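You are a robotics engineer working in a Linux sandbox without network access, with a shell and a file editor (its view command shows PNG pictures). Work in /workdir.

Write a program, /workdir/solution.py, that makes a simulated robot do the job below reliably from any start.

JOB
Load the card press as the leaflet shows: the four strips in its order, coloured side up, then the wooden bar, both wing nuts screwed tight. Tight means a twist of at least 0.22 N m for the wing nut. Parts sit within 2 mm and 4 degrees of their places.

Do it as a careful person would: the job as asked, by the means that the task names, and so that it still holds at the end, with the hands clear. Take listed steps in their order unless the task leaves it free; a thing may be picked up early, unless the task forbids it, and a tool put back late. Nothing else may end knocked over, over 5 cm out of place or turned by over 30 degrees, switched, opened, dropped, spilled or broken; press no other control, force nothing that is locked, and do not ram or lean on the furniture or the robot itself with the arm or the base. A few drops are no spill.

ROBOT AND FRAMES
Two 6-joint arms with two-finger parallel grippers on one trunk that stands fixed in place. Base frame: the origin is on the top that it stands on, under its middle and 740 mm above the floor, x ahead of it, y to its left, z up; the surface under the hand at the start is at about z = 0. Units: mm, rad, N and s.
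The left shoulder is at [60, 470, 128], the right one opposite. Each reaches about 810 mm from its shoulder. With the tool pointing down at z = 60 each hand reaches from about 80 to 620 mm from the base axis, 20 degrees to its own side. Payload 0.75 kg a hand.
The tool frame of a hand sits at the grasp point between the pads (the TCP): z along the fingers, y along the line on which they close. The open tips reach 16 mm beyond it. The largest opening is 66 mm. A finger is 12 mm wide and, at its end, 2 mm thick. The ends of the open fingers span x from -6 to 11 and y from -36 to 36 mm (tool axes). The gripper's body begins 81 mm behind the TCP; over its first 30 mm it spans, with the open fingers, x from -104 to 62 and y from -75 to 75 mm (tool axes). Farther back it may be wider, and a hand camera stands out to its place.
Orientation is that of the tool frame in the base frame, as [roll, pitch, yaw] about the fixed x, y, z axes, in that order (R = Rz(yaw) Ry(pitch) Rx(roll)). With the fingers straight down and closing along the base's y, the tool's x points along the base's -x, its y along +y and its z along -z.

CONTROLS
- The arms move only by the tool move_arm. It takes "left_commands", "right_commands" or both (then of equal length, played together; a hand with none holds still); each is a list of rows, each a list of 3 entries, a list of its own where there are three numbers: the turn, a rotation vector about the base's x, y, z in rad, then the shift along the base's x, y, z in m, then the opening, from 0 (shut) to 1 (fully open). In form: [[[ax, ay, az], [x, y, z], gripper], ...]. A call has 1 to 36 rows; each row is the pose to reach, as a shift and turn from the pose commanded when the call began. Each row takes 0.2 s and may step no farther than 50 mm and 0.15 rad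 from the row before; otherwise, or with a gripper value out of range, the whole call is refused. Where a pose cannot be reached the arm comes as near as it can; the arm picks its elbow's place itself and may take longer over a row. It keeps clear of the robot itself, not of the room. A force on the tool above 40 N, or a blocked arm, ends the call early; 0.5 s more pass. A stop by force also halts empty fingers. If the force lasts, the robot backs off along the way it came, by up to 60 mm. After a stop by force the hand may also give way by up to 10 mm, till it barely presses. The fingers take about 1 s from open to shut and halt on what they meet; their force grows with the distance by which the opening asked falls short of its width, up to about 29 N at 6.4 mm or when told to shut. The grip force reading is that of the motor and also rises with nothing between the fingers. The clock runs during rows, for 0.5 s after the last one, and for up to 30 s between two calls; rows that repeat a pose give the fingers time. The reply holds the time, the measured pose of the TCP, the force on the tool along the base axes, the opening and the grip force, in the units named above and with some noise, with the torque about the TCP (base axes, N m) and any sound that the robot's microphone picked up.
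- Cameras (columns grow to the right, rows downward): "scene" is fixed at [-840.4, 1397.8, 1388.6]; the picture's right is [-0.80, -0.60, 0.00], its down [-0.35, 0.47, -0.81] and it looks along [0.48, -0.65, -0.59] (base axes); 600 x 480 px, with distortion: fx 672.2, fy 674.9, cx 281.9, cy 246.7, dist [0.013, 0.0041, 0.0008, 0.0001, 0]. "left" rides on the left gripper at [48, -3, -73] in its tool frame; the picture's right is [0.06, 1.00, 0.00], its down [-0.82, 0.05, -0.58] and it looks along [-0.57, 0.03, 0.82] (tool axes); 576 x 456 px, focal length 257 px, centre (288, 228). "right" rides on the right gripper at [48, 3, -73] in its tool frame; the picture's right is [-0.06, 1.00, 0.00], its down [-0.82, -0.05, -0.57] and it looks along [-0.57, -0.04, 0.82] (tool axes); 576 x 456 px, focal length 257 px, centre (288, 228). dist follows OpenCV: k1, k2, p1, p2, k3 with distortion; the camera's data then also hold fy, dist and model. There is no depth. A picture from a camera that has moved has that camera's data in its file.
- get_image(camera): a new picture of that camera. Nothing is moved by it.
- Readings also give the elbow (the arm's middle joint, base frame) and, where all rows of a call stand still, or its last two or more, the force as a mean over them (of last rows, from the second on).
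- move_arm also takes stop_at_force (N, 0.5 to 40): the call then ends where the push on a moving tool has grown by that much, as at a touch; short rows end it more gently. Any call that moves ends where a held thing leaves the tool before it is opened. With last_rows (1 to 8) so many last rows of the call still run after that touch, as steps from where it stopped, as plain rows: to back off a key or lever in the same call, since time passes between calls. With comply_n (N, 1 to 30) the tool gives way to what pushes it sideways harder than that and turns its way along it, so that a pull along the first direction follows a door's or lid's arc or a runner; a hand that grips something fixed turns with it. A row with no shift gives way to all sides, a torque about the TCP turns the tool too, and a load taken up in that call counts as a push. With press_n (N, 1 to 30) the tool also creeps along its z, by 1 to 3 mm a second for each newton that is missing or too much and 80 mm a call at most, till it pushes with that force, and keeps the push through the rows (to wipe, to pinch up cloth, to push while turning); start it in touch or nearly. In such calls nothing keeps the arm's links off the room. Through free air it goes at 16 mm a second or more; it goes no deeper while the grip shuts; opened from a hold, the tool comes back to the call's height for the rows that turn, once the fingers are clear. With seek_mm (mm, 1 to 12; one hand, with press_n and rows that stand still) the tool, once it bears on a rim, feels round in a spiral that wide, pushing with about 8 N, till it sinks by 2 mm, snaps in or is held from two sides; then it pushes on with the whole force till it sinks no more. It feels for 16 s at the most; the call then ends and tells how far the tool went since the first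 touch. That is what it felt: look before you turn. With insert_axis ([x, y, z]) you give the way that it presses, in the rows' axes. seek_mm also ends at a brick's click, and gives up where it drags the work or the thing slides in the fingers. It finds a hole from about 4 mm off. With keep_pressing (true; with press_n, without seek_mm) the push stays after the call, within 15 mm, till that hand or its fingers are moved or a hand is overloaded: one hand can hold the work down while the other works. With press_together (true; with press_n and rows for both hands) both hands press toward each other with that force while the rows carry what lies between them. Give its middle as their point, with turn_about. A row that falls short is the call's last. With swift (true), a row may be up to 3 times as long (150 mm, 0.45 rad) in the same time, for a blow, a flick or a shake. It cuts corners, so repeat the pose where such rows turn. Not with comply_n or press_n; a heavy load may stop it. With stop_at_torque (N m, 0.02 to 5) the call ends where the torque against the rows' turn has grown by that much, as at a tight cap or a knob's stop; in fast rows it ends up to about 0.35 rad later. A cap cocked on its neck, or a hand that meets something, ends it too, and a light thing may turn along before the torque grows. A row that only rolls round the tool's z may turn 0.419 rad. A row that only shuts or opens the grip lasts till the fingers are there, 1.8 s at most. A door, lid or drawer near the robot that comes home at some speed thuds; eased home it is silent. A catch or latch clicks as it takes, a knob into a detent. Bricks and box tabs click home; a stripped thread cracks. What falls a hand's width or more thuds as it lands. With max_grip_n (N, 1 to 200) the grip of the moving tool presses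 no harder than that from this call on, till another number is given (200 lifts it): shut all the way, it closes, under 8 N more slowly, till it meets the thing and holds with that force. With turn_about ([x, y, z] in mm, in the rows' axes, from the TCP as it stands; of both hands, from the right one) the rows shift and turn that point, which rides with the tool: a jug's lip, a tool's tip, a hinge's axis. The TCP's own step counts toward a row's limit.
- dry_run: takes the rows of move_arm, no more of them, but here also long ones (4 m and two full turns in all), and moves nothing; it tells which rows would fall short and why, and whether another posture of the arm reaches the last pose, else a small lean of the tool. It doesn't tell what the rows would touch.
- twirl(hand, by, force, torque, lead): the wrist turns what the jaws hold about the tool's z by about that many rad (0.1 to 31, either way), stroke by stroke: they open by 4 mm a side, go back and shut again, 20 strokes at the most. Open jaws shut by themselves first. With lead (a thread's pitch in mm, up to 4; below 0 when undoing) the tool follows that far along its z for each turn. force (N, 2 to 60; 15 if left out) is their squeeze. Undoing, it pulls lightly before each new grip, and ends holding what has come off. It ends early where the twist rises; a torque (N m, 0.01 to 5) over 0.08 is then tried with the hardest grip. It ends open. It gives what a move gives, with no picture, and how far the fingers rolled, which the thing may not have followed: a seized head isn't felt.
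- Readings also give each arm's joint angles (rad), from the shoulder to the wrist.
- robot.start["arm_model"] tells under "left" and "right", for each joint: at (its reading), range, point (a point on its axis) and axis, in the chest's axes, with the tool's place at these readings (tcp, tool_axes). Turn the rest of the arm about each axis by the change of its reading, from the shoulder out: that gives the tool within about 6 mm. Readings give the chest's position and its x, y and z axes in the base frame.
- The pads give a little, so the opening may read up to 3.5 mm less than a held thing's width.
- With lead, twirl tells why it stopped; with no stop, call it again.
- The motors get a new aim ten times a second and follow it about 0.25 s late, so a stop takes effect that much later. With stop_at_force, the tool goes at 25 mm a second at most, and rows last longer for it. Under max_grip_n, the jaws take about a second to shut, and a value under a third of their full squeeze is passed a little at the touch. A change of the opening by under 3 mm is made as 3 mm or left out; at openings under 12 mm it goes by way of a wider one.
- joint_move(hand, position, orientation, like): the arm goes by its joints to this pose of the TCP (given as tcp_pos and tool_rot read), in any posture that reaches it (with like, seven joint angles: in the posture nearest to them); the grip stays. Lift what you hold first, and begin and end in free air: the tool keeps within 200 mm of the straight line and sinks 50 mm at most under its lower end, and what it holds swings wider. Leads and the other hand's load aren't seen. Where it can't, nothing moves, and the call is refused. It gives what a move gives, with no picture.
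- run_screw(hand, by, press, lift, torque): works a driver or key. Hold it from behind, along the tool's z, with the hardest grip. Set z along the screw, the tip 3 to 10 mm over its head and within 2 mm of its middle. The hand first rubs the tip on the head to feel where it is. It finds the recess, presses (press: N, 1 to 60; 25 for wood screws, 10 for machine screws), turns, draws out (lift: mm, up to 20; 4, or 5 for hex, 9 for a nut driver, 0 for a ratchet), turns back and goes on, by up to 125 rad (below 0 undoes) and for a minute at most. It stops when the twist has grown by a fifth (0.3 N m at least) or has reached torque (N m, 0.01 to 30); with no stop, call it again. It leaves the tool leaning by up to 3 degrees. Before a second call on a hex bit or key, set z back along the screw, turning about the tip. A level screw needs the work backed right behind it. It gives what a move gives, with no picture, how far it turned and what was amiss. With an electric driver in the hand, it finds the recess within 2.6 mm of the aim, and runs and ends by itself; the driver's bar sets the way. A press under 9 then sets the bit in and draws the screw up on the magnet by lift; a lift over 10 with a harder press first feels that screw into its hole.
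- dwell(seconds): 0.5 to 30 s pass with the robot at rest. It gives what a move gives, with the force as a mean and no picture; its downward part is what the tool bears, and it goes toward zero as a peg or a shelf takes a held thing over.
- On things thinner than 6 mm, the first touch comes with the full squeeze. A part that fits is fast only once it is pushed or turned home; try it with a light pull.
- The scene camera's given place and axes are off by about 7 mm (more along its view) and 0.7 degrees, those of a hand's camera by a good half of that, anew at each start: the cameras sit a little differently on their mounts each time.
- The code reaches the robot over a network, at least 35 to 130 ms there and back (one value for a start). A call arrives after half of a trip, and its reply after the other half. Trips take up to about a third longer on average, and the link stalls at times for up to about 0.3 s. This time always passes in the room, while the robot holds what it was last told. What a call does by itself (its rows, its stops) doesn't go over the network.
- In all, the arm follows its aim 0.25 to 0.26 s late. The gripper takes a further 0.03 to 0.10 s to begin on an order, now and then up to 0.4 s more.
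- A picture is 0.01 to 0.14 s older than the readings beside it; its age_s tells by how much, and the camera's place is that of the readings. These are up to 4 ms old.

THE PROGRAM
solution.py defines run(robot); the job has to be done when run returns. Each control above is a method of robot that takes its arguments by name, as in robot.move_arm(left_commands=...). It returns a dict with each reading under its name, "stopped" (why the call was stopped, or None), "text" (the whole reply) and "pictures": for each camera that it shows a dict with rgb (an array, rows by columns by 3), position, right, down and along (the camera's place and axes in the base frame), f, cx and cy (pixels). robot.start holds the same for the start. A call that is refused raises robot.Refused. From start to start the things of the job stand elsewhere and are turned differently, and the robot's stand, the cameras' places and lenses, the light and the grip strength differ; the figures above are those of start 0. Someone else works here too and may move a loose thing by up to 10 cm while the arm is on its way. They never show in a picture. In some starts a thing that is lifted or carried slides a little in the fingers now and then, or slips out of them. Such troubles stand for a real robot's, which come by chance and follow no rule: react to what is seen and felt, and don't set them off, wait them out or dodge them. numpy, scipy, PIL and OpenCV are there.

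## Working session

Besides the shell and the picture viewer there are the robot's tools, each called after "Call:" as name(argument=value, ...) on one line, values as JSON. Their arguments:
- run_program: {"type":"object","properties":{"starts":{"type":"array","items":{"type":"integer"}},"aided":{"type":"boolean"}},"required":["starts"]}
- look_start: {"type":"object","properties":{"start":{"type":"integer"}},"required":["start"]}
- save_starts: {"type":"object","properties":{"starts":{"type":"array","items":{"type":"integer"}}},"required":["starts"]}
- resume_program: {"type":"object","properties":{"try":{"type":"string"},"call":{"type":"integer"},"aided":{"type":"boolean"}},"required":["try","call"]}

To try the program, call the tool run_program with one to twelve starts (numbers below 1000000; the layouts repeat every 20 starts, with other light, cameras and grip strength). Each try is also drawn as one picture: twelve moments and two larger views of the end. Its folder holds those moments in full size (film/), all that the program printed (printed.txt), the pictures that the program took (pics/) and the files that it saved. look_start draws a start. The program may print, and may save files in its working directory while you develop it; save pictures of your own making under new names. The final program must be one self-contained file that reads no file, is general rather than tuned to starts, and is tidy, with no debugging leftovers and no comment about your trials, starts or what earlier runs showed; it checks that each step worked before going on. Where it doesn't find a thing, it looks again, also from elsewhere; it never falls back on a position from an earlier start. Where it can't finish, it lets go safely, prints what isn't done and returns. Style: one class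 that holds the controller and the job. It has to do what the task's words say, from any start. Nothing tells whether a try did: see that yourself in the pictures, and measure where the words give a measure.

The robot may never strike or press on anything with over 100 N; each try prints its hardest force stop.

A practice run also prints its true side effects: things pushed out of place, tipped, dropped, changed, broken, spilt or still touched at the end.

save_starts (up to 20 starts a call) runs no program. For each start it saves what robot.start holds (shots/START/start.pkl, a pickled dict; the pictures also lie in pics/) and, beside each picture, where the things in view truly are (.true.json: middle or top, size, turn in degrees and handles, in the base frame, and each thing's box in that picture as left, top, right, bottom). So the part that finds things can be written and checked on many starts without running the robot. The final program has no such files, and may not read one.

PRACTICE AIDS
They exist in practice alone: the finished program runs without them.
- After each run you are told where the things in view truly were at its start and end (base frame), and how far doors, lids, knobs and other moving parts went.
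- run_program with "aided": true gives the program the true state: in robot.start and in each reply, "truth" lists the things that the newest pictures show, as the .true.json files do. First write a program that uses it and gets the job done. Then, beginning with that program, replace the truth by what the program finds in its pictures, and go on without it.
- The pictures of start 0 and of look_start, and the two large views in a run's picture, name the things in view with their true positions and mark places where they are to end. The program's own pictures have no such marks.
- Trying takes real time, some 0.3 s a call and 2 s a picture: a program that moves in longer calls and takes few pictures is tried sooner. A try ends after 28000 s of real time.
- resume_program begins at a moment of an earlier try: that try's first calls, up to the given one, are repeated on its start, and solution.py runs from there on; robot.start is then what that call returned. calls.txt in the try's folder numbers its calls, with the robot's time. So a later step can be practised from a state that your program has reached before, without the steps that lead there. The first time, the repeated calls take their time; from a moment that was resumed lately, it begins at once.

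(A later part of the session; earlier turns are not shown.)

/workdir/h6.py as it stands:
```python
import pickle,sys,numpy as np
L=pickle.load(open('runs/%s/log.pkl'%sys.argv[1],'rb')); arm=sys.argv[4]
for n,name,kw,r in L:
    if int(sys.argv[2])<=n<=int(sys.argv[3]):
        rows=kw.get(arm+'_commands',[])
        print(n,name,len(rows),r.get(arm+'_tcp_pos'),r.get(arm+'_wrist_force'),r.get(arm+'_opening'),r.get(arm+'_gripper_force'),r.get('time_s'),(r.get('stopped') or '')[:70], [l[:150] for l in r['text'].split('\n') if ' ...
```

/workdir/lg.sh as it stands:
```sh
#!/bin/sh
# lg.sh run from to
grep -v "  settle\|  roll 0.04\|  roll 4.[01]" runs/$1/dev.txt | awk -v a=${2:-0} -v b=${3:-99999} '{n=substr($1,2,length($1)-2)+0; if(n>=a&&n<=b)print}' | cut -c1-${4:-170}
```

Call:
run_program(starts=[57,58,59,60,61,62], aided=true)

```text
start 57: the program crashed; ended at 692 s after 293 calls; force stops 0; side effects: none; picture: runs/041_start57/film.png
truly, at the start (base frame, mm): card strip middle [324.0, -145.0, 20.0], turned -90.0 degrees; card strip middle [414.0, 335.0, 20.0], turned -90.0 degrees; card strip middle [324.0, 335.0, 20.0], turned -90.0 degrees; card strip middle [414.0, -145.0, 20.0], turned -90.0 degrees; press bar middle [139.0, 250.0, 15.0], turned 180.0 degrees; wing nut middle [200.0, -162.0, 16.0], turned -84.0 degrees; wing nut middle [249.0, -249.0, 16.0], turned 45.0 degrees; card press middle [339.0, 95.0, 43.0], turned -90.0 degrees; press board middle [319.0, 95.0, 9.0], turned -90.0 degrees; leaflet middle [595.0, 96.0, 133.0], turned -91.0 degrees
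truly, at the end (base frame, mm): card strip middle [338.0, 95.0, 37.0], turned -90.0 degrees; card strip middle [339.0, 95.0, 40.0], turned -90.0 degrees; card strip middle [339.0, 95.0, 43.0], turned -90.0 degrees; card strip middle [339.0, 95.0, 46.0], turned -89.0 degrees; press bar middle [339.0, 95.0, 57.0], turned 90.0 degrees; wing nut middle [199.0, -160.0, 16.0], turned -84.0 degrees; wing nut middle [250.0, -248.0, 16.0], turned 45.0 degrees; card press middle [339.0, 95.0, 43.0], turned -90.0 degrees; press board middle [319.0, 95.0, 9.0], turned -90.0 degrees
Trying again: the bar is not where it was seen
Traceback (most recent call last):
  File "solution.py", line 5, in run
    try: j.run(); j.say('END',j.robot.last.get('time_s'))
         ~~~~~^^
  File "/workdir/job.py", line 1846, in run
    self.insist(self.fasten, arm)
    ~~~~~~~~~~~^^^^^^^^^^^^^^^^^^
  File "/workdir/dev.py", line 67, in insist
    return super().insist(g,*a)
           ~~~~~~~~~~~~~~^^^^^^
  File "/workdir/job.py", line 1305, in insist
    return step(*arguments)
  File "/workdir/dev.py", line 65, in g
    try: return step(*a)
                ~~~~^^^^
  File "/workdir/job.py", line 1823, in fasten
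    nut = self.nut_on_stud(arm)
  File "/workdir/job.py", line 1786, in nut_on_stud
    score, nut = fit_threaded_nut(views, self.stud(arm, self.stack_top))
                 ~~~~~~~~~~~~~~~~^^^^^^^^^^^^^^^^^^^^^^^^^^^^^^^^^^^^^^^
  File "/workdir/dev.py", line 32, in thr
    r=_thr(*a,**k); s.say(' on_stud %.2f'%r[0],r[1][:3,3].round(1),nutfmt(r[1]),'truth',s.near('wing nut',r[1][:3,3])); return r
  File "/workdir/job.py", line 766, in fit_threaded_nut
    scores = scores + edge_support(layers, pixels + move, normals)
                                           ~~~~~~~^~~~~~
numpy._core._exceptions._ArrayMemoryError: Unable to allocate 13.3 GiB for an array with shape (99, 9029378, 2) and data type float64

start 58: the program ran to its end; ended at 1145 s after 489 calls; force stops 0; side effects: none; picture: runs/041_start58/film.png
truly, at the start (base frame, mm): card strip middle [324.0, -245.0, 20.0], turned -90.0 degrees; card strip middle [414.0, 235.0, 20.0], turned -90.0 degrees; card strip middle [324.0, 235.0, 20.0], turned -90.0 degrees; card strip middle [414.0, -245.0, 20.0], turned -90.0 degrees; press bar middle [192.0, 262.0, 17.0], turned -100.0 degrees; wing nut middle [235.0, -9.0, 16.0], turned 40.0 degrees; wing nut middle [236.0, -316.0, 16.0], turned -173.0 degrees; card press middle [339.0, -5.0, 43.0], turned -90.0 degrees; press board middle [319.0, -5.0, 9.0], turned -90.0 degrees; leaflet middle [591.0, -9.0, 133.0], turned -92.0 degrees
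truly, at the end (base frame, mm): card strip middle [339.0, -5.0, 37.0], turned -90.0 degrees; card strip middle [339.0, -5.0, 40.0], turned -90.0 degrees; card strip middle [340.0, -5.0, 43.0], turned -90.0 degrees; card strip middle [339.0, -5.0, 46.0], turned -90.0 degrees; press bar middle [340.0, -5.0, 57.0], turned -90.0 degrees; wing nut middle [339.0, 75.0, 76.0], turned -123.0 degrees; wing nut middle [339.0, -85.0, 76.0], turned -66.0 degrees
Done: red, white, blue, black, the bar and both wing nuts.

start 59: the program ran to its end; ended at 1121 s after 460 calls; force stops 0; side effects: none; picture: runs/041_start59/film.png
truly, at the start (base frame, mm): card strip middle [324.0, -295.0, 20.0], turned -90.0 degrees; card strip middle [414.0, 185.0, 20.0], turned -90.0 degrees; card strip middle [324.0, 185.0, 20.0], turned -90.0 degrees; card strip middle [414.0, -295.0, 20.0], turned -90.0 degrees; press bar middle [141.0, 199.0, 15.0], turned -23.0 degrees; wing nut middle [240.0, -49.0, 16.0], turned 169.0 degrees; wing nut middle [192.0, -386.0, 16.0], turned -101.0 degrees; card press middle [339.0, -55.0, 43.0], turned -90.0 degrees; press board middle [319.0, -55.0, 9.0], turned -90.0 degrees; leaflet middle [593.0, -66.0, 133.0], turned -89.0 degrees
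truly, at the end (base frame, mm): card strip middle [339.0, -55.0, 37.0], turned -90.0 degrees; card strip middle [338.0, -55.0, 40.0], turned -90.0 degrees; card strip middle [339.0, -54.0, 43.0], turned -90.0 degrees; card strip middle [340.0, -54.0, 46.0], turned -90.0 degrees; press bar middle [339.0, -55.0, 57.0], turned -90.0 degrees; wing nut middle [339.0, 26.0, 76.0], turned -145.0 degrees; wing nut middle [339.0, -134.0, 76.0], turned -18.0 degrees
Done: red, white, blue, black, the bar and both wing nuts.

start 60: the program ran to its end; ended at 1523 s after 611 calls; force stops 0; side effects: none; picture: runs/041_start60/film.png
truly, at the start (base frame, mm): card strip middle [324.0, -245.0, 20.0], turned -90.0 degrees; card strip middle [414.0, 235.0, 20.0], turned -90.0 degrees; card strip middle [324.0, 235.0, 20.0], turned -90.0 degrees; card strip middle [414.0, -245.0, 20.0], turned -90.0 degrees; press bar middle [152.0, 257.0, 16.0], turned -162.0 degrees; wing nut middle [235.0, 77.0, 16.0], turned 24.0 degrees; wing nut middle [246.0, -363.0, 11.0], turned -75.0 degrees; card press middle [339.0, -5.0, 43.0], turned -90.0 degrees; press board middle [319.0, -5.0, 9.0], turned -90.0 degrees; leaflet middle [590.0, 19.0, 133.0], turned -91.0 degrees
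truly, at the end (base frame, mm): card strip middle [339.0, -5.0, 37.0], turned -90.0 degrees; card strip middle [339.0, -4.0, 43.0], turned -90.0 degrees; card strip middle [339.0, -4.0, 46.0], turned -90.0 degrees; press bar middle [339.0, -5.0, 57.0], turned 90.0 degrees; wing nut middle [339.0, -84.0, 76.0], turned 160.0 degrees; wing nut middle [339.0, 76.0, 76.0], turned -119.0 degrees
Trying again: the left hand was stopped in row 5 (left hand): the held thing left the tool; the commanded pose is now the measured one
Trying again: the right hand was stopped in row 8 (right hand): the held thing left the tool; the commanded pose is now the measured one
Trying again: the right hand was stopped in row 9 (right hand): the held thing left the tool; the commanded pose is now the measured one
Done: red, white, blue, black, the bar and both wing nuts.

start 61: the program ran to its end; ended at 641 s after 399 calls; force stops 0; side effects: none; picture: runs/041_start61/film.png
truly, at the start (base frame, mm): card strip middle [374.0, -195.0, 20.0], turned -90.0 degrees; card strip middle [464.0, 285.0, 20.0], turned -90.0 degrees; card strip middle [374.0, 285.0, 20.0], turned -90.0 degrees; card strip middle [464.0, -195.0, 20.0], turned -90.0 degrees; press bar middle [232.0, 221.0, 17.0], turned 148.0 degrees; wing nut middle [225.0, -212.0, 14.0], turned 146.0 degrees; wing nut middle [225.0, -287.0, 12.0], turned 25.0 degrees; card press middle [389.0, 45.0, 43.0], turned -90.0 degrees; press board middle [369.0, 45.0, 9.0], turned -90.0 degrees; leaflet middle [636.0, 89.0, 133.0], turned -90.0 degrees
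truly, at the end (base frame, mm): card strip middle [374.0, -195.0, 20.0], turned -90.0 degrees; card strip middle [464.0, 285.0, 20.0], turned -90.0 degrees; card strip middle [374.0, 285.0, 20.0], turned -90.0 degrees; card strip middle [464.0, -195.0, 20.0], turned -90.0 degrees; press bar middle [232.0, 221.0, 17.0], turned 148.0 degrees; wing nut middle [225.0, -212.0, 14.0], turned 146.0 degrees; wing nut middle [225.0, -287.0, 12.0], turned 25.0 degrees
Trying again: the press was not found
Trying again: the press was not found
Trying again: the press was not found
Trying again: the press was not found
Trying again: the press was not found
Trying again: the press was not found
Trying again: the press was not found
Trying again: the press was not found
Trying again: the press was not found
Trying again: the press was not found
Trying again: the press was not found
Gave up, as the press was not found. Not done: reading the leaflet, the strips, the bar, the right wing nut, the left wing nut.

start 62: the program ran to its end; ended at 1128 s after 460 calls; force stops 0; side effects: none; picture: runs/041_start62/film.png
truly, at the start (base frame, mm): card strip middle [324.0, -145.0, 20.0], turned -90.0 degrees; card strip middle [414.0, 335.0, 20.0], turned -90.0 degrees; card strip middle [324.0, 335.0, 20.0], turned -90.0 degrees; card strip middle [414.0, -145.0, 20.0], turned -90.0 degrees; press bar middle [151.0, 272.0, 16.0], turned -173.0 degrees; wing nut middle [226.0, -167.0, 16.0], turned -165.0 degrees; wing nut middle [257.0, -244.0, 16.0], turned 19.0 degrees; card press middle [339.0, 95.0, 43.0], turned -90.0 degrees; press board middle [319.0, 95.0, 9.0], turned -90.0 degrees; leaflet middle [584.0, 76.0, 133.0], turned -89.0 degrees
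truly, at the end (base frame, mm): card strip middle [339.0, 96.0, 37.0], turned -90.0 degrees; card strip middle [339.0, 96.0, 40.0], turned -90.0 degrees; card strip middle [339.0, 95.0, 43.0], turned -90.0 degrees; card strip middle [338.0, 96.0, 46.0], turned -90.0 degrees; press bar middle [339.0, 95.0, 57.0], turned 90.0 degrees; wing nut middle [339.0, 175.0, 76.0], turned 70.0 degrees; wing nut middle [339.0, 15.0, 76.0], turned -173.0 degrees; card press middle [339.0, 95.0, 43.0], turned -90.0 degrees; press board middle [319.0, 95.0, 9.0], turned -90.0 degrees
Done: red, white, blue, black, the bar and both wing nuts.
```

```bash
cd /workdir; ./lg.sh 041_start57 140 300 200 | grep -v "^ *File\|^ *\^\|~~" | head -40; python3 h6.py 041_start57 280 293 right | cut -c1-220; echo; head -12 runs/041_start61/dev.txt | cut -c1-200; ls runs/041_start61/pics | grep png | sort -n | head -20 | tr '\n' ' '
```

```text
[141]   right holes [ -1.  -81.  100.   -0.6  79.  100.7] slip [0.1 0.1 0. ] [ 0.1 -0.1  0.2] F [-3.2 -5.3 -0.3] 49.5
[145]  feel 1.4 miss [ 1.1  0.8 -1.3] [ 0.5 -0.1 -0.1] F [-0.4  0.5  6.6] open 49.5 7.7 
[146]   right holes [  0.9 -79.3  75.9   1.2  80.7  75.8] slip [ 0.   0.5 -0. ] [0.1 0.1 0.2] F [-0.4  0.5  6.6] 49.5
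[148]   right holes [  1.1 -80.9  91.    0.7  79.1  88.5] slip [-0.2  0.   0.1] [ 0.  -0.1  0. ] F [-0.5 -1.5 -2.3] 49.5
[152]  feel 1.8 miss [ 0.4 -0.4 -6.9] [ 0.1 -0.2  0.2] F [-1.3 -2.1 -0.2] open 49.5 7.8 
[153]   right holes [  0.4 -80.3  69.9   0.2  79.7  71. ] slip [ 0.2 -0.2  0. ] [-0.1 -0.  -0.2] F [-1.3 -2.1 -0.2] 49.5
[155]   right holes [  0.7 -79.   56.1   1.   81.   53.8] slip [0.1 1.3 0.1] [ 0.4 -0.1  0.9] F [ 0.2 -2.   0.9] 49.5
[157]   right holes [  0.6 -79.2  51.1   0.7  80.7  45.6] slip [-0.1  1.9 -0.1] [0.7 0.1 1.2] F [-0.2 -0.4  0.7] 49.5
[160] black stacked True
[160] mark load_slab the bar t= None
[209] located wood [-411.  -260.5    6.6][-42.1  -3.8 163.5] truth [-200.  155.   15.] yaw 180 tilt 4 z [0.0, 30.0]
[210] not allowed right hand would fall short: row 5, 6, 7, 8, 9, 10, 11, 12, 13 (row 5: the arm would meet the robot's body; short by 33.0 mm and 0.506 rad; another posture of the arm reaches the las
[211] not allowed right hand would fall short: row 5, 6, 7, 8, 9, 10, 11, 12, 13 (row 5: the arm would meet the robot's body; short by 36.0 mm and 0.559 rad; another posture of the arm reaches the las
[212] not allowed right hand would fall short: row 5, 6, 7, 8, 9, 10, 11, 12, 13 (row 5: the arm would meet the robot's body; short by 32.0 mm and 0.506 rad; another posture of the arm reaches the las
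[213] not allowed right hand would fall short: row 5, 6, 7, 8, 9, 10, 11, 12, 13 (row 5: the arm would meet the robot's body; short by 39.0 mm and 0.611 rad; another posture of the arm reaches the las
[214] not allowed right hand would fall short: row 5, 6, 7, 8, 9, 10, 11, 12, 13 (row 5: the arm would meet the robot's body; short by 30.0 mm and 0.454 rad; another posture of the arm reaches the las
[215] not allowed right hand would fall short: row 5, 6, 7, 8, 9, 10, 11, 12, 13 (row 5: the arm would meet the robot's body; short by 33.0 mm and 0.506 rad; another posture of the arm reaches the las
[216] not allowed right hand would fall short: row 5, 6, 7, 8, 9, 10, 11, 12, 13 (row 5: the arm would meet the robot's body; short by 37.0 mm and 0.559 rad; another posture of the arm reaches the las
[217] not allowed right hand would fall short: row 5, 6, 7, 8, 9, 10, 11, 12, 13 (row 5: the arm would meet the robot's body; short by 36.0 mm and 0.559 rad; another posture of the arm reaches the las
[218] not allowed right hand would fall short: row 5, 6, 7, 8, 9, 10, 11, 12, 13 (row 5: the arm would meet the robot's body; short by 30.0 mm and 0.436 rad; another posture of the arm reaches the las
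[219] not allowed right hand would fall short: row 5, 6, 7, 8, 9, 10, 11, 12, 13 (row 5: the arm would meet the robot's body; short by 31.0 mm and 0.454 rad; another posture of the arm reaches the las
[221] not allowed left hand would fall short: row 7, 8, 9, 10, 11, 12, 13 (row 7: the arm would meet the robot's body; short by 163.0 mm and 0.279 rad; another posture of the arm reaches the last pose
[222]  hold right [  0.  -10.    5.6] lean 0.4 51.0 raised 8.6
[225] no fix
[225] TROUBLE the bar is not where it was seen
[227] mark load_slab the bar t= 545.8
[229] TEXT ["right hand out of reach, approached as far as the arm can: row 6 (row 6: the arm would meet the robot's body; short by 5.0 mm and 0.052 rad)"]
[230] no fix
[232] TEXT ["right hand out of reach, approached as far as the arm can: row 1 (row 1: the arm would meet the robot's body; short by 14.0 mm and 0.122 rad)"]
[233] no fix
[235] TEXT ["right hand out of reach, approached as far as the arm can: row 1 (row 1: the arm would meet the robot's body; short by 27.0 mm and 0.122 rad)"]
[236] no fix
[238] TEXT ["right hand out of reach, approached as far as the arm can: row 1 (row 1: the arm would meet the robot's body; short by 14.0 mm and 0.122 rad)"]
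[239] no fix
[241] TEXT ["right hand out of reach, approached as far as the arm can: row 1 (row 1: the arm would meet the robot's body; short by 18.0 mm and 0.122 rad)"]
[242] no fix
[244] TEXT ["right hand out of reach, approached as far as the arm can: row 1 (row 1: the arm would meet the robot's body; short by 24.0 mm and 0.122 rad)"]
[245] no fix
[247] TEXT ["right hand out of reach, approached as far as the arm can: row 1 (row 1: the arm would meet the robot's body; short by 34.0 mm and 0.122 rad)"]
[248] no fix
280 get_image 0 None None None None None  []
281 move_arm 0 [-77.3, -101.7, 153.2] [-0.5, 0.3, 0.5] 63.4 0.1 681.4  []
282 get_image 0 None None None None None  []
283 move_arm 0 [-77.3, -101.7, 153.2] [-0.1, 0.1, -0.6] 63.4 0.1 683.0  []
284 move_arm 0 [-77.3, -101.7, 153.2] [-0.1, 0.2, -0.3] 63.4 0.0 684.3  []
285 get_image 0 None None None None None  []
286 move_arm 0 [-77.3, -101.7, 153.2] [0.2, -0.4, -0.7] 63.4 0.2 685.5  []
287 move_arm 0 [-77.3, -101.7, 153.2] [0.3, 0.9, -0.2] 63.4 0.0 688.9  []
288 joint_move 0 [-77.5, -101.4, 153.1] [-0.1, 0.5, -0.4] 63.4 0.0 689.6  []
289 move_arm 27 [-77.5, -101.4, 153.0] [0.5, 0.8, 0.5] 63.4 0.0 690.4  ["right hand out of reach, approached as far as the arm can: row 1 (row 1: the arm would meet the robot's body; short by 16.0 mm and 0.14 rad)"]
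290 get_image 0 None None None None None  []
291 joint_move 0 [-77.3, -101.3, 153.1] [-1.3, 0.7, 0.3] 63.4 0.0 691.4  []
292 move_arm 16 [-77.3, -101.3, 153.1] [-1.4, 1.1, 0.4] 63.4 0.0 692.1  ["right hand out of reach, approached as far as the arm can: row 1 (row 1: the arm would meet the robot's body; short by 28.0 mm and 0.122 rad)"]
293 get_image 0 None None None None None  []

[0] SURVEY
[35] SURVEY
[68] SURVEY
[101] SURVEY
[134] SURVEY
[167] SURVEY
[200] SURVEY
[233] SURVEY
[266] SURVEY
[299] SURVEY
[332] SURVEY
[365] SURVEY
000_left.png 000_right.png 000_scene.png 006_left.png 008_left.png 010_left.png 013_left.png 015_left.png 018_left.png 020_left.png 023_left.png 025_left.png 029_right.png 032_right.png 034_right.png 037_right.png 039_right.png 041_right.png 047_left.png 049_left.png 
```

View /workdir/runs/041_start57/film.png

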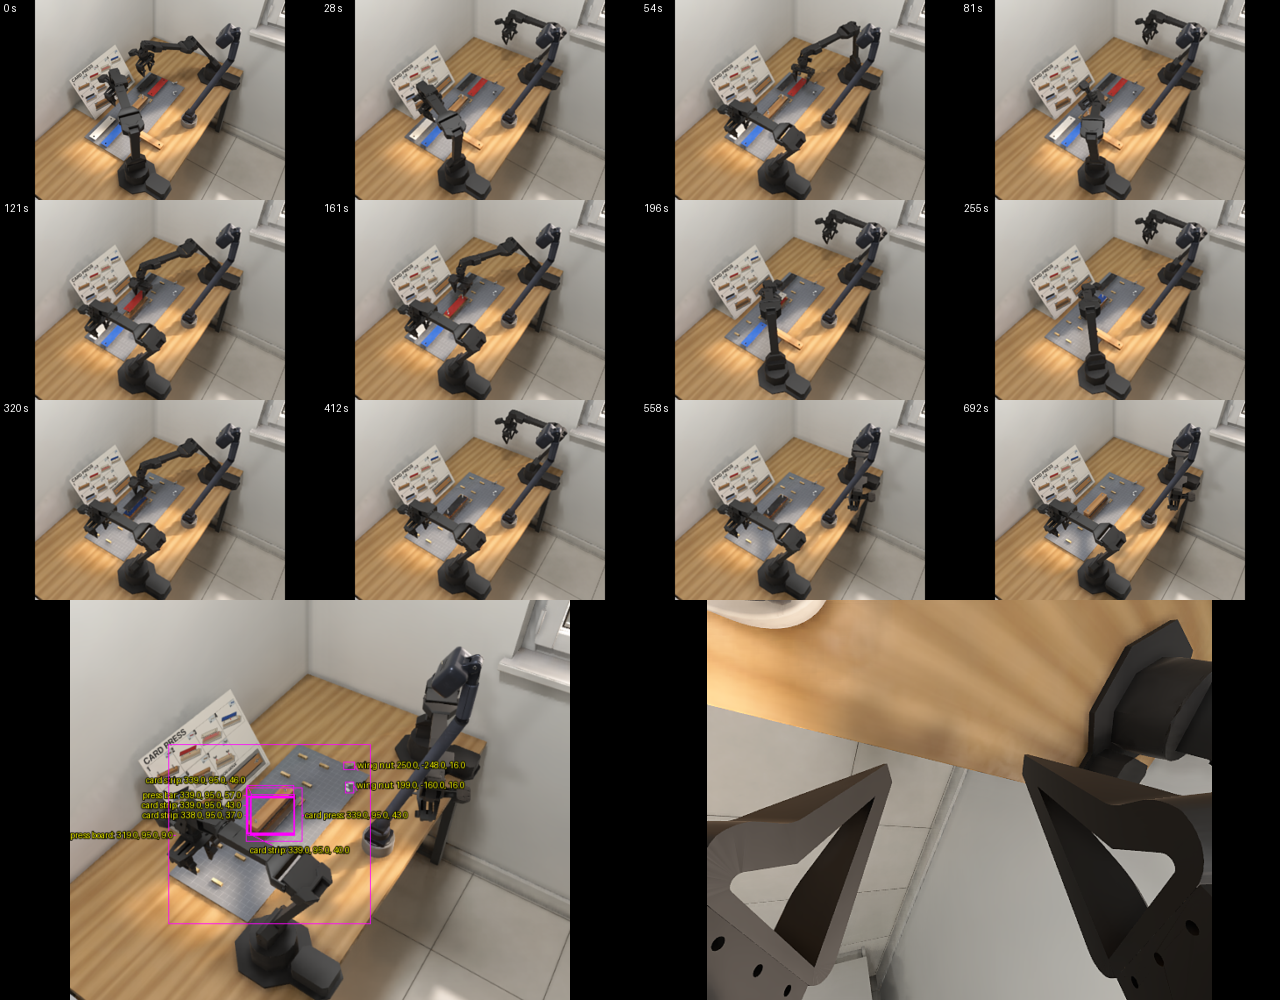

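```bash
cd /workdir; ls; wc -l src/*.py; cat build.sh; cat full.py; cat dev.py
```

```text
__pycache__
build.sh
d1.py
d2.py
d3.py
d4.py
d5.py
d6.py
dev.py
e1.py
e2.py
e3.py
e4.py
e5.py
e6.py
e7.py
e8.py
e9.py
ed.py
fake.py
fit0.pkl
full.py
g0.py
g1.py
g2.py
g3.py
g4.py
g5.py
g6.py
g7.py
h0.py
h1.py
h10.py
h11.py
h2.py
h3.py
h4.py
h5.py
h6.py
h7.py
h8.py
h9.py
job.py
k0.py
k1.py
k10.py
k11.py
k12.py
k13.py
k14.py
k15.py
k16.py
k17.py
k18.py
k19.py
k2.py
k3.py
k4.py
k5.py
k6.py
k7.py
k8.py
k9.py
lg.sh
mkviews.py
mont.py
mont2.py
mont3.py
old
p1.py
p2.py
pics
plot.py
resume.txt
runs
shots
solution.py
src
start0
t0.py
t1.py
t2.py
t3.py
t4.py
tab.py
v
viz.py
vv.py
  234 src/a_math.py
  134 src/b_grid.py
   24 src/c_press.py
   77 src/d_edges.py
  166 src/e_slab.py
  171 src/f_nut.py
   42 src/g_page.py
   28 src/l_const.py
  433 src/m_ctrl.py
  235 src/n_slab.py
  315 src/o_nut.py
 1859 total
#!/bin/sh
cd /workdir; cat src/[a-z]_*.py > job.py
import sys; sys.path.insert(0,'/workdir')
from dev import *
def run(robot):
    j=Dev(robot)
    try: j.run(); j.say('END',j.robot.last.get('time_s'))
    finally: j.dump()
"""development wrapper: logging, saved state for resuming"""
import traceback,sys,pickle,copy,time,os,glob
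import numpy as np,cv2
import job
from job import *
np.set_printoptions(suppress=True,linewidth=200,precision=2)
class Rec:
    def __init__(s,robot,n=0): s._r=robot; s.n=n; s.start=robot.start; s.Refused=robot.Refused; s.last=robot.start; s.truth=robot.start.get('truth'); s.log=[]
    def __getattr__(s,name):
        f=getattr(s._r,name)
        def g(**kw):
            r=f(**kw); s.n+=1; s.last=r
            if name=='get_image': s.truth=r.get('truth')
            s.log.append((s.n,name,kw,{k:v for k,v in r.items() if k!='pictures'}))
            return r
        return g
def nutfmt(T):
    ax=T[:3,2]; up=T[:3,:3].T@Z
    return '%s yaw %.0f tilt %.0f roll %.0f span %.0f'%(carry(T,NUT_MIDDLE).round(1),np.degrees(np.arctan2(ax[1],ax[0])),np.degrees(np.arccos(np.clip(ax[2],-1,1))),np.degrees(np.arctan(up[0]/(up[1]+1e-9))),np.degrees(np.arctan2(T[1,0],T[0,0])))
_fit_nut=job.fit_nut; _refine=job.refine_nut; _thr=job.fit_threaded_nut
class Dev(CardPressJob):
    def __init__(s,robot,resume=None):
        s.f=open('dev.txt','w',buffering=1); s.views=[]
        if resume:
            d=pickle.load(open(resume,'rb')); s.robot=Rec(robot,d.pop('n')); s.__dict__.update(d); s.troubles=(RuntimeError,ValueError,cv2.error,robot.Refused)
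        else:
            super().__init__(Rec(robot)); s.P=None
        def fit(*a,**k):
            r=_fit_nut(*a,**k); s.say(' fit_nut %.2f'%r[0],nutfmt(r[1]),'truth',s.near('wing nut',r[1][:3,3])); return r
        job.fit_nut=fit
        def thr(*a,**k):
            r=_thr(*a,**k); s.say(' on_stud %.2f'%r[0],r[1][:3,3].round(1),nutfmt(r[1]),'truth',s.near('wing nut',r[1][:3,3])); return r
        job.fit_threaded_nut=thr
        if not hasattr(s,'calibrated'): s.calibrated=True; s.page=inverse(footing(s.left))@s.page
        for a in s.arms: a.__dict__.setdefault('threaded',False); a.__dict__.setdefault('adrift',True)
    def near(s,name,p):
        T=[t for t in (s.robot.truth or []) if name in t['name']]
        if not T or s.P is None: return None
        t=min(T,key=lambda t:np.linalg.norm(np.array(t['centre'])-s.P-p)); return '%s yaw %.0f tilt %.0f z %s'%(np.array(t['centre'])-s.P,t['yaw'],t['tilt'],t['foot_top_z'])
    def say(s,*a):
        print('[%d]'%s.robot.n,*[np.round(x,2) if isinstance(x,(np.ndarray,float)) else x for x in a],file=s.f)
    def mark(s,name=''):
        d={k:v for k,v in s.__dict__.items() if k not in('robot','f','views','troubles')}; d['n']=s.robot.n
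        d=copy.deepcopy(d)
        for a in d['arms']:
            a.overviews=a.overviews if s.stack_top<66 else []
        pickle.dump(d,open('state_%d.pkl'%s.robot.n,'wb')); s.say('mark',name,'t=',s.robot.last.get('time_s'))
    def look(s,arm):
        n=len(arm.fixes)
        try: v=super().look(arm)
        except RuntimeError as e: s.say('LOOK',e); raise
        s.views.append(SimpleNamespace(n=s.robot.n,arm=arm.name,truth=s.robot.truth,kind=[f.name for f in traceback.extract_stack()[-5:-1]],**{k:x for k,x in vars(v).items() if k not in('rgb','tones','fingers')}))
        if s.P is None:
            for t in s.robot.truth or []:
                if t['name']=='card press': s.P=np.array(t['centre'])*[1,1,0]
        if len(arm.fixes)==n: s.say('no fix')
        return v
    def dump(s):
        pickle.dump(s.views,open('views.pkl','wb')); pickle.dump(s.robot.log,open('log.pkl','wb'))
    def show(s,arm,T,tag=''):
        m=offset(T,s.pose(arm)); s.say(tag,'miss',m[3:].round(1),np.degrees(m[:3]).round(1),'F',arm.force,'open',arm.opening,s.robot.last.get(arm.name+'_gripper_force'),s.robot.last.get('stopped') or '')
    def insist(s,step,*a):
        def g(*a):
            s.mark('%s %s'%(step.__name__,getattr(a[0],'name','') if a else ''))
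            try: return step(*a)
            except Exception as e: s.say('TROUBLE',e if isinstance(e,RuntimeError) else traceback.format_exc()); raise
        return super().insist(g,*a)
    def get_bearings(s):
        s.say('SURVEY'); super().get_bearings(); s.say('surveyed',[carry(inverse(footing(a)),[0,0,0]) for a in s.arms])
    def locate_slab(s,part):
        p=super().locate_slab(part); s.say('located',part.colour,fmt(p),'truth',s.near('bar' if part.colour=='wood' else 'strip',p[:3,3])); return p
    def pick_slab(s,part,arm,pose,hold,opening,raised):
        s.say(' hold',arm.name,carry(hold,16*Z).round(1),'lean %.1f'%np.arcsin(hold[1,2]),opening,'raised %.1f'%raised); g=super().pick_slab(part,arm,pose,hold,opening,raised); s.say(' gripped',carry(inverse(g),16*Z).round(1),arm.opening,arm.force); return g
    def lay_slab(s,part,pose):
        t=time.process_time(); r=super().lay_slab(part,pose); s.say(' laid',r); return r
    def plan_laying(s,arm,part,hold):
        r=super().plan_laying(arm,part,hold); s.say(' plan_laying',arm.name,carry(hold,16*Z),None if r is None else fmt(r)); return r
    def push_slab(s,part,pose):
        super().push_slab(part,pose); s.say(' pushed')
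    def held_slab(s,arm,part,grip,*a):
        g=super().held_slab(arm,part,grip,*a); s.say(' ',arm.name,'holes',carry(s.pose(arm)@g,[[0,-80,-part.size[2]/2],[0,80,-part.size[2]/2]]).round(1).ravel(),'slip',np.degrees(offset(grip,g)[:3]).round(1),offset(grip,g)[3:].round(1),'F',arm.force,arm.opening); return g
    def stacked(s,arm,part):
        r=super().stacked(arm,part); s.say(part.colour,'stacked',r); return r
    def settle(s,arm,pose,*a,**k):
        n=s.robot.n; super().settle(arm,pose,*a,**k); m=offset(s.pose(arm),pose); s.say('  settle',s.robot.n-n,m[3:].round(1),np.degrees(m[:3]).round(1)); return m
    def feel_down(s,arm,pose,r,d):
        super().feel_down(arm,pose,r,d); s.show(arm,pose,' feel %.1f'%r)
    def sweep(s,*a):
        r=super().sweep(*a); s.say('sightings',['%.2f %s'%(c,x[:2].round()) for c,x in r[:8]]); return r
    def pinch(s,arm,nut,pose,*a):
        def rf(*a,**k):
            r=_refine(*a,**k); s.say(' recheck %.2f'%r[0],(carry(r[1],NUT_MIDDLE)-carry(a[2],NUT_MIDDLE)).round(1)); return r
        job.refine_nut=rf
        try: super().pinch(arm,nut,pose,*a)
        finally: job.refine_nut=_refine
        s.show(arm,pose,'pinch '+arm.name)
    def set_down(s,arm,pose):
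        super().set_down(arm,pose); s.show(arm,pose,'set_down')
    def plan_setting_down(s,*a):
        t=time.process_time(); r=super().plan_setting_down(*a); s.say('plan',r[0],np.degrees(r[1]),'%.1fs'%(time.process_time()-t)); return r
    def start_nut(s,arm,held):
        s.held=held; s.mark('start_nut'); super().start_nut(arm,held); s.say('started',carry(s.pose(arm),held[:3,3]),'F',arm.force); s.mark('screw')
    def check_boss(s,arm):
        s.say('  boss',arm.opening,'at',s.pose(arm)[:3,3].round(1),'F',arm.force); super().check_boss(arm)
    def roll(s,arm,by,*a,**k):
        r=super().roll(arm,by,*a,**k)
        if by>0: s.say('  roll %.2f wound %.2f'%(by,s.wound(arm)),'T',arm.torque,'F',arm.force,'at',s.pose(arm)[:3,3].round(1),arm.opening)
        return r
    def allowed(s,arm,poses,*a):
        r=super().allowed(arm,poses,*a)
        if not r: s.say('not allowed',s.robot.last['text'][:200])
        return r
    def act(s,c,**k):
        r=super().act(c,**k)
        std=('time_s','left_','right_','chest','joints allow','truth')
        extra=[l for l in r['text'].split('\n') if l.strip() and not l.startswith(std) and 'joints allow' not in l and 'stops so far' not in l]
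        if extra: s.say('TEXT',extra)
        return r
def fmt(T): return str(T[:3,3].round(1))+str(np.degrees(offset(np.eye(4),T)[:3]).round(1))

class DropDev(Dev):
    """lets go of things on purpose, to practise the recoveries"""
    drop=None
    def go(s,arm,*poses):
        if s.drop is not None and arm.source is not None:
            f,s.drop=s.drop,None
            aims=[arm.aim]
            if f<0:
                p=s.pose(arm); poses=[shifted(p@frame(turn(np.sign(s.dice.normal())*1.0*X)),-25*Z)]; f=1
            for pose in poses:
                for aim in s.way(arm,aims[-1],pose): aims+=s.between(arm,aims[-1],aim,48.)
            aims=aims[1:]; k=min(int(f*len(aims)),len(aims)-1); aims=(aims+aims[-1:]*2)[:k+3]
            kw=s.rows(arm,aims); arm.grip=min(1,(arm.opening+9)/66)
            for r in kw[arm.name+'_commands'][k:]: r[2]=arm.grip
            s.act('move_arm',**kw); arm.aim=aims[-1]; arm.source=None; s.say('DROPPED at',f,s.pose(arm)[:3,3])
            raise RuntimeError('forced drop')
        super().go(arm,*poses)
    def things(s,name):
        return [(np.array(t['centre'])-s.P,t['yaw'],t['tilt'],t['foot_top_z']) for t in s.robot.truth if name in t['name']]
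```

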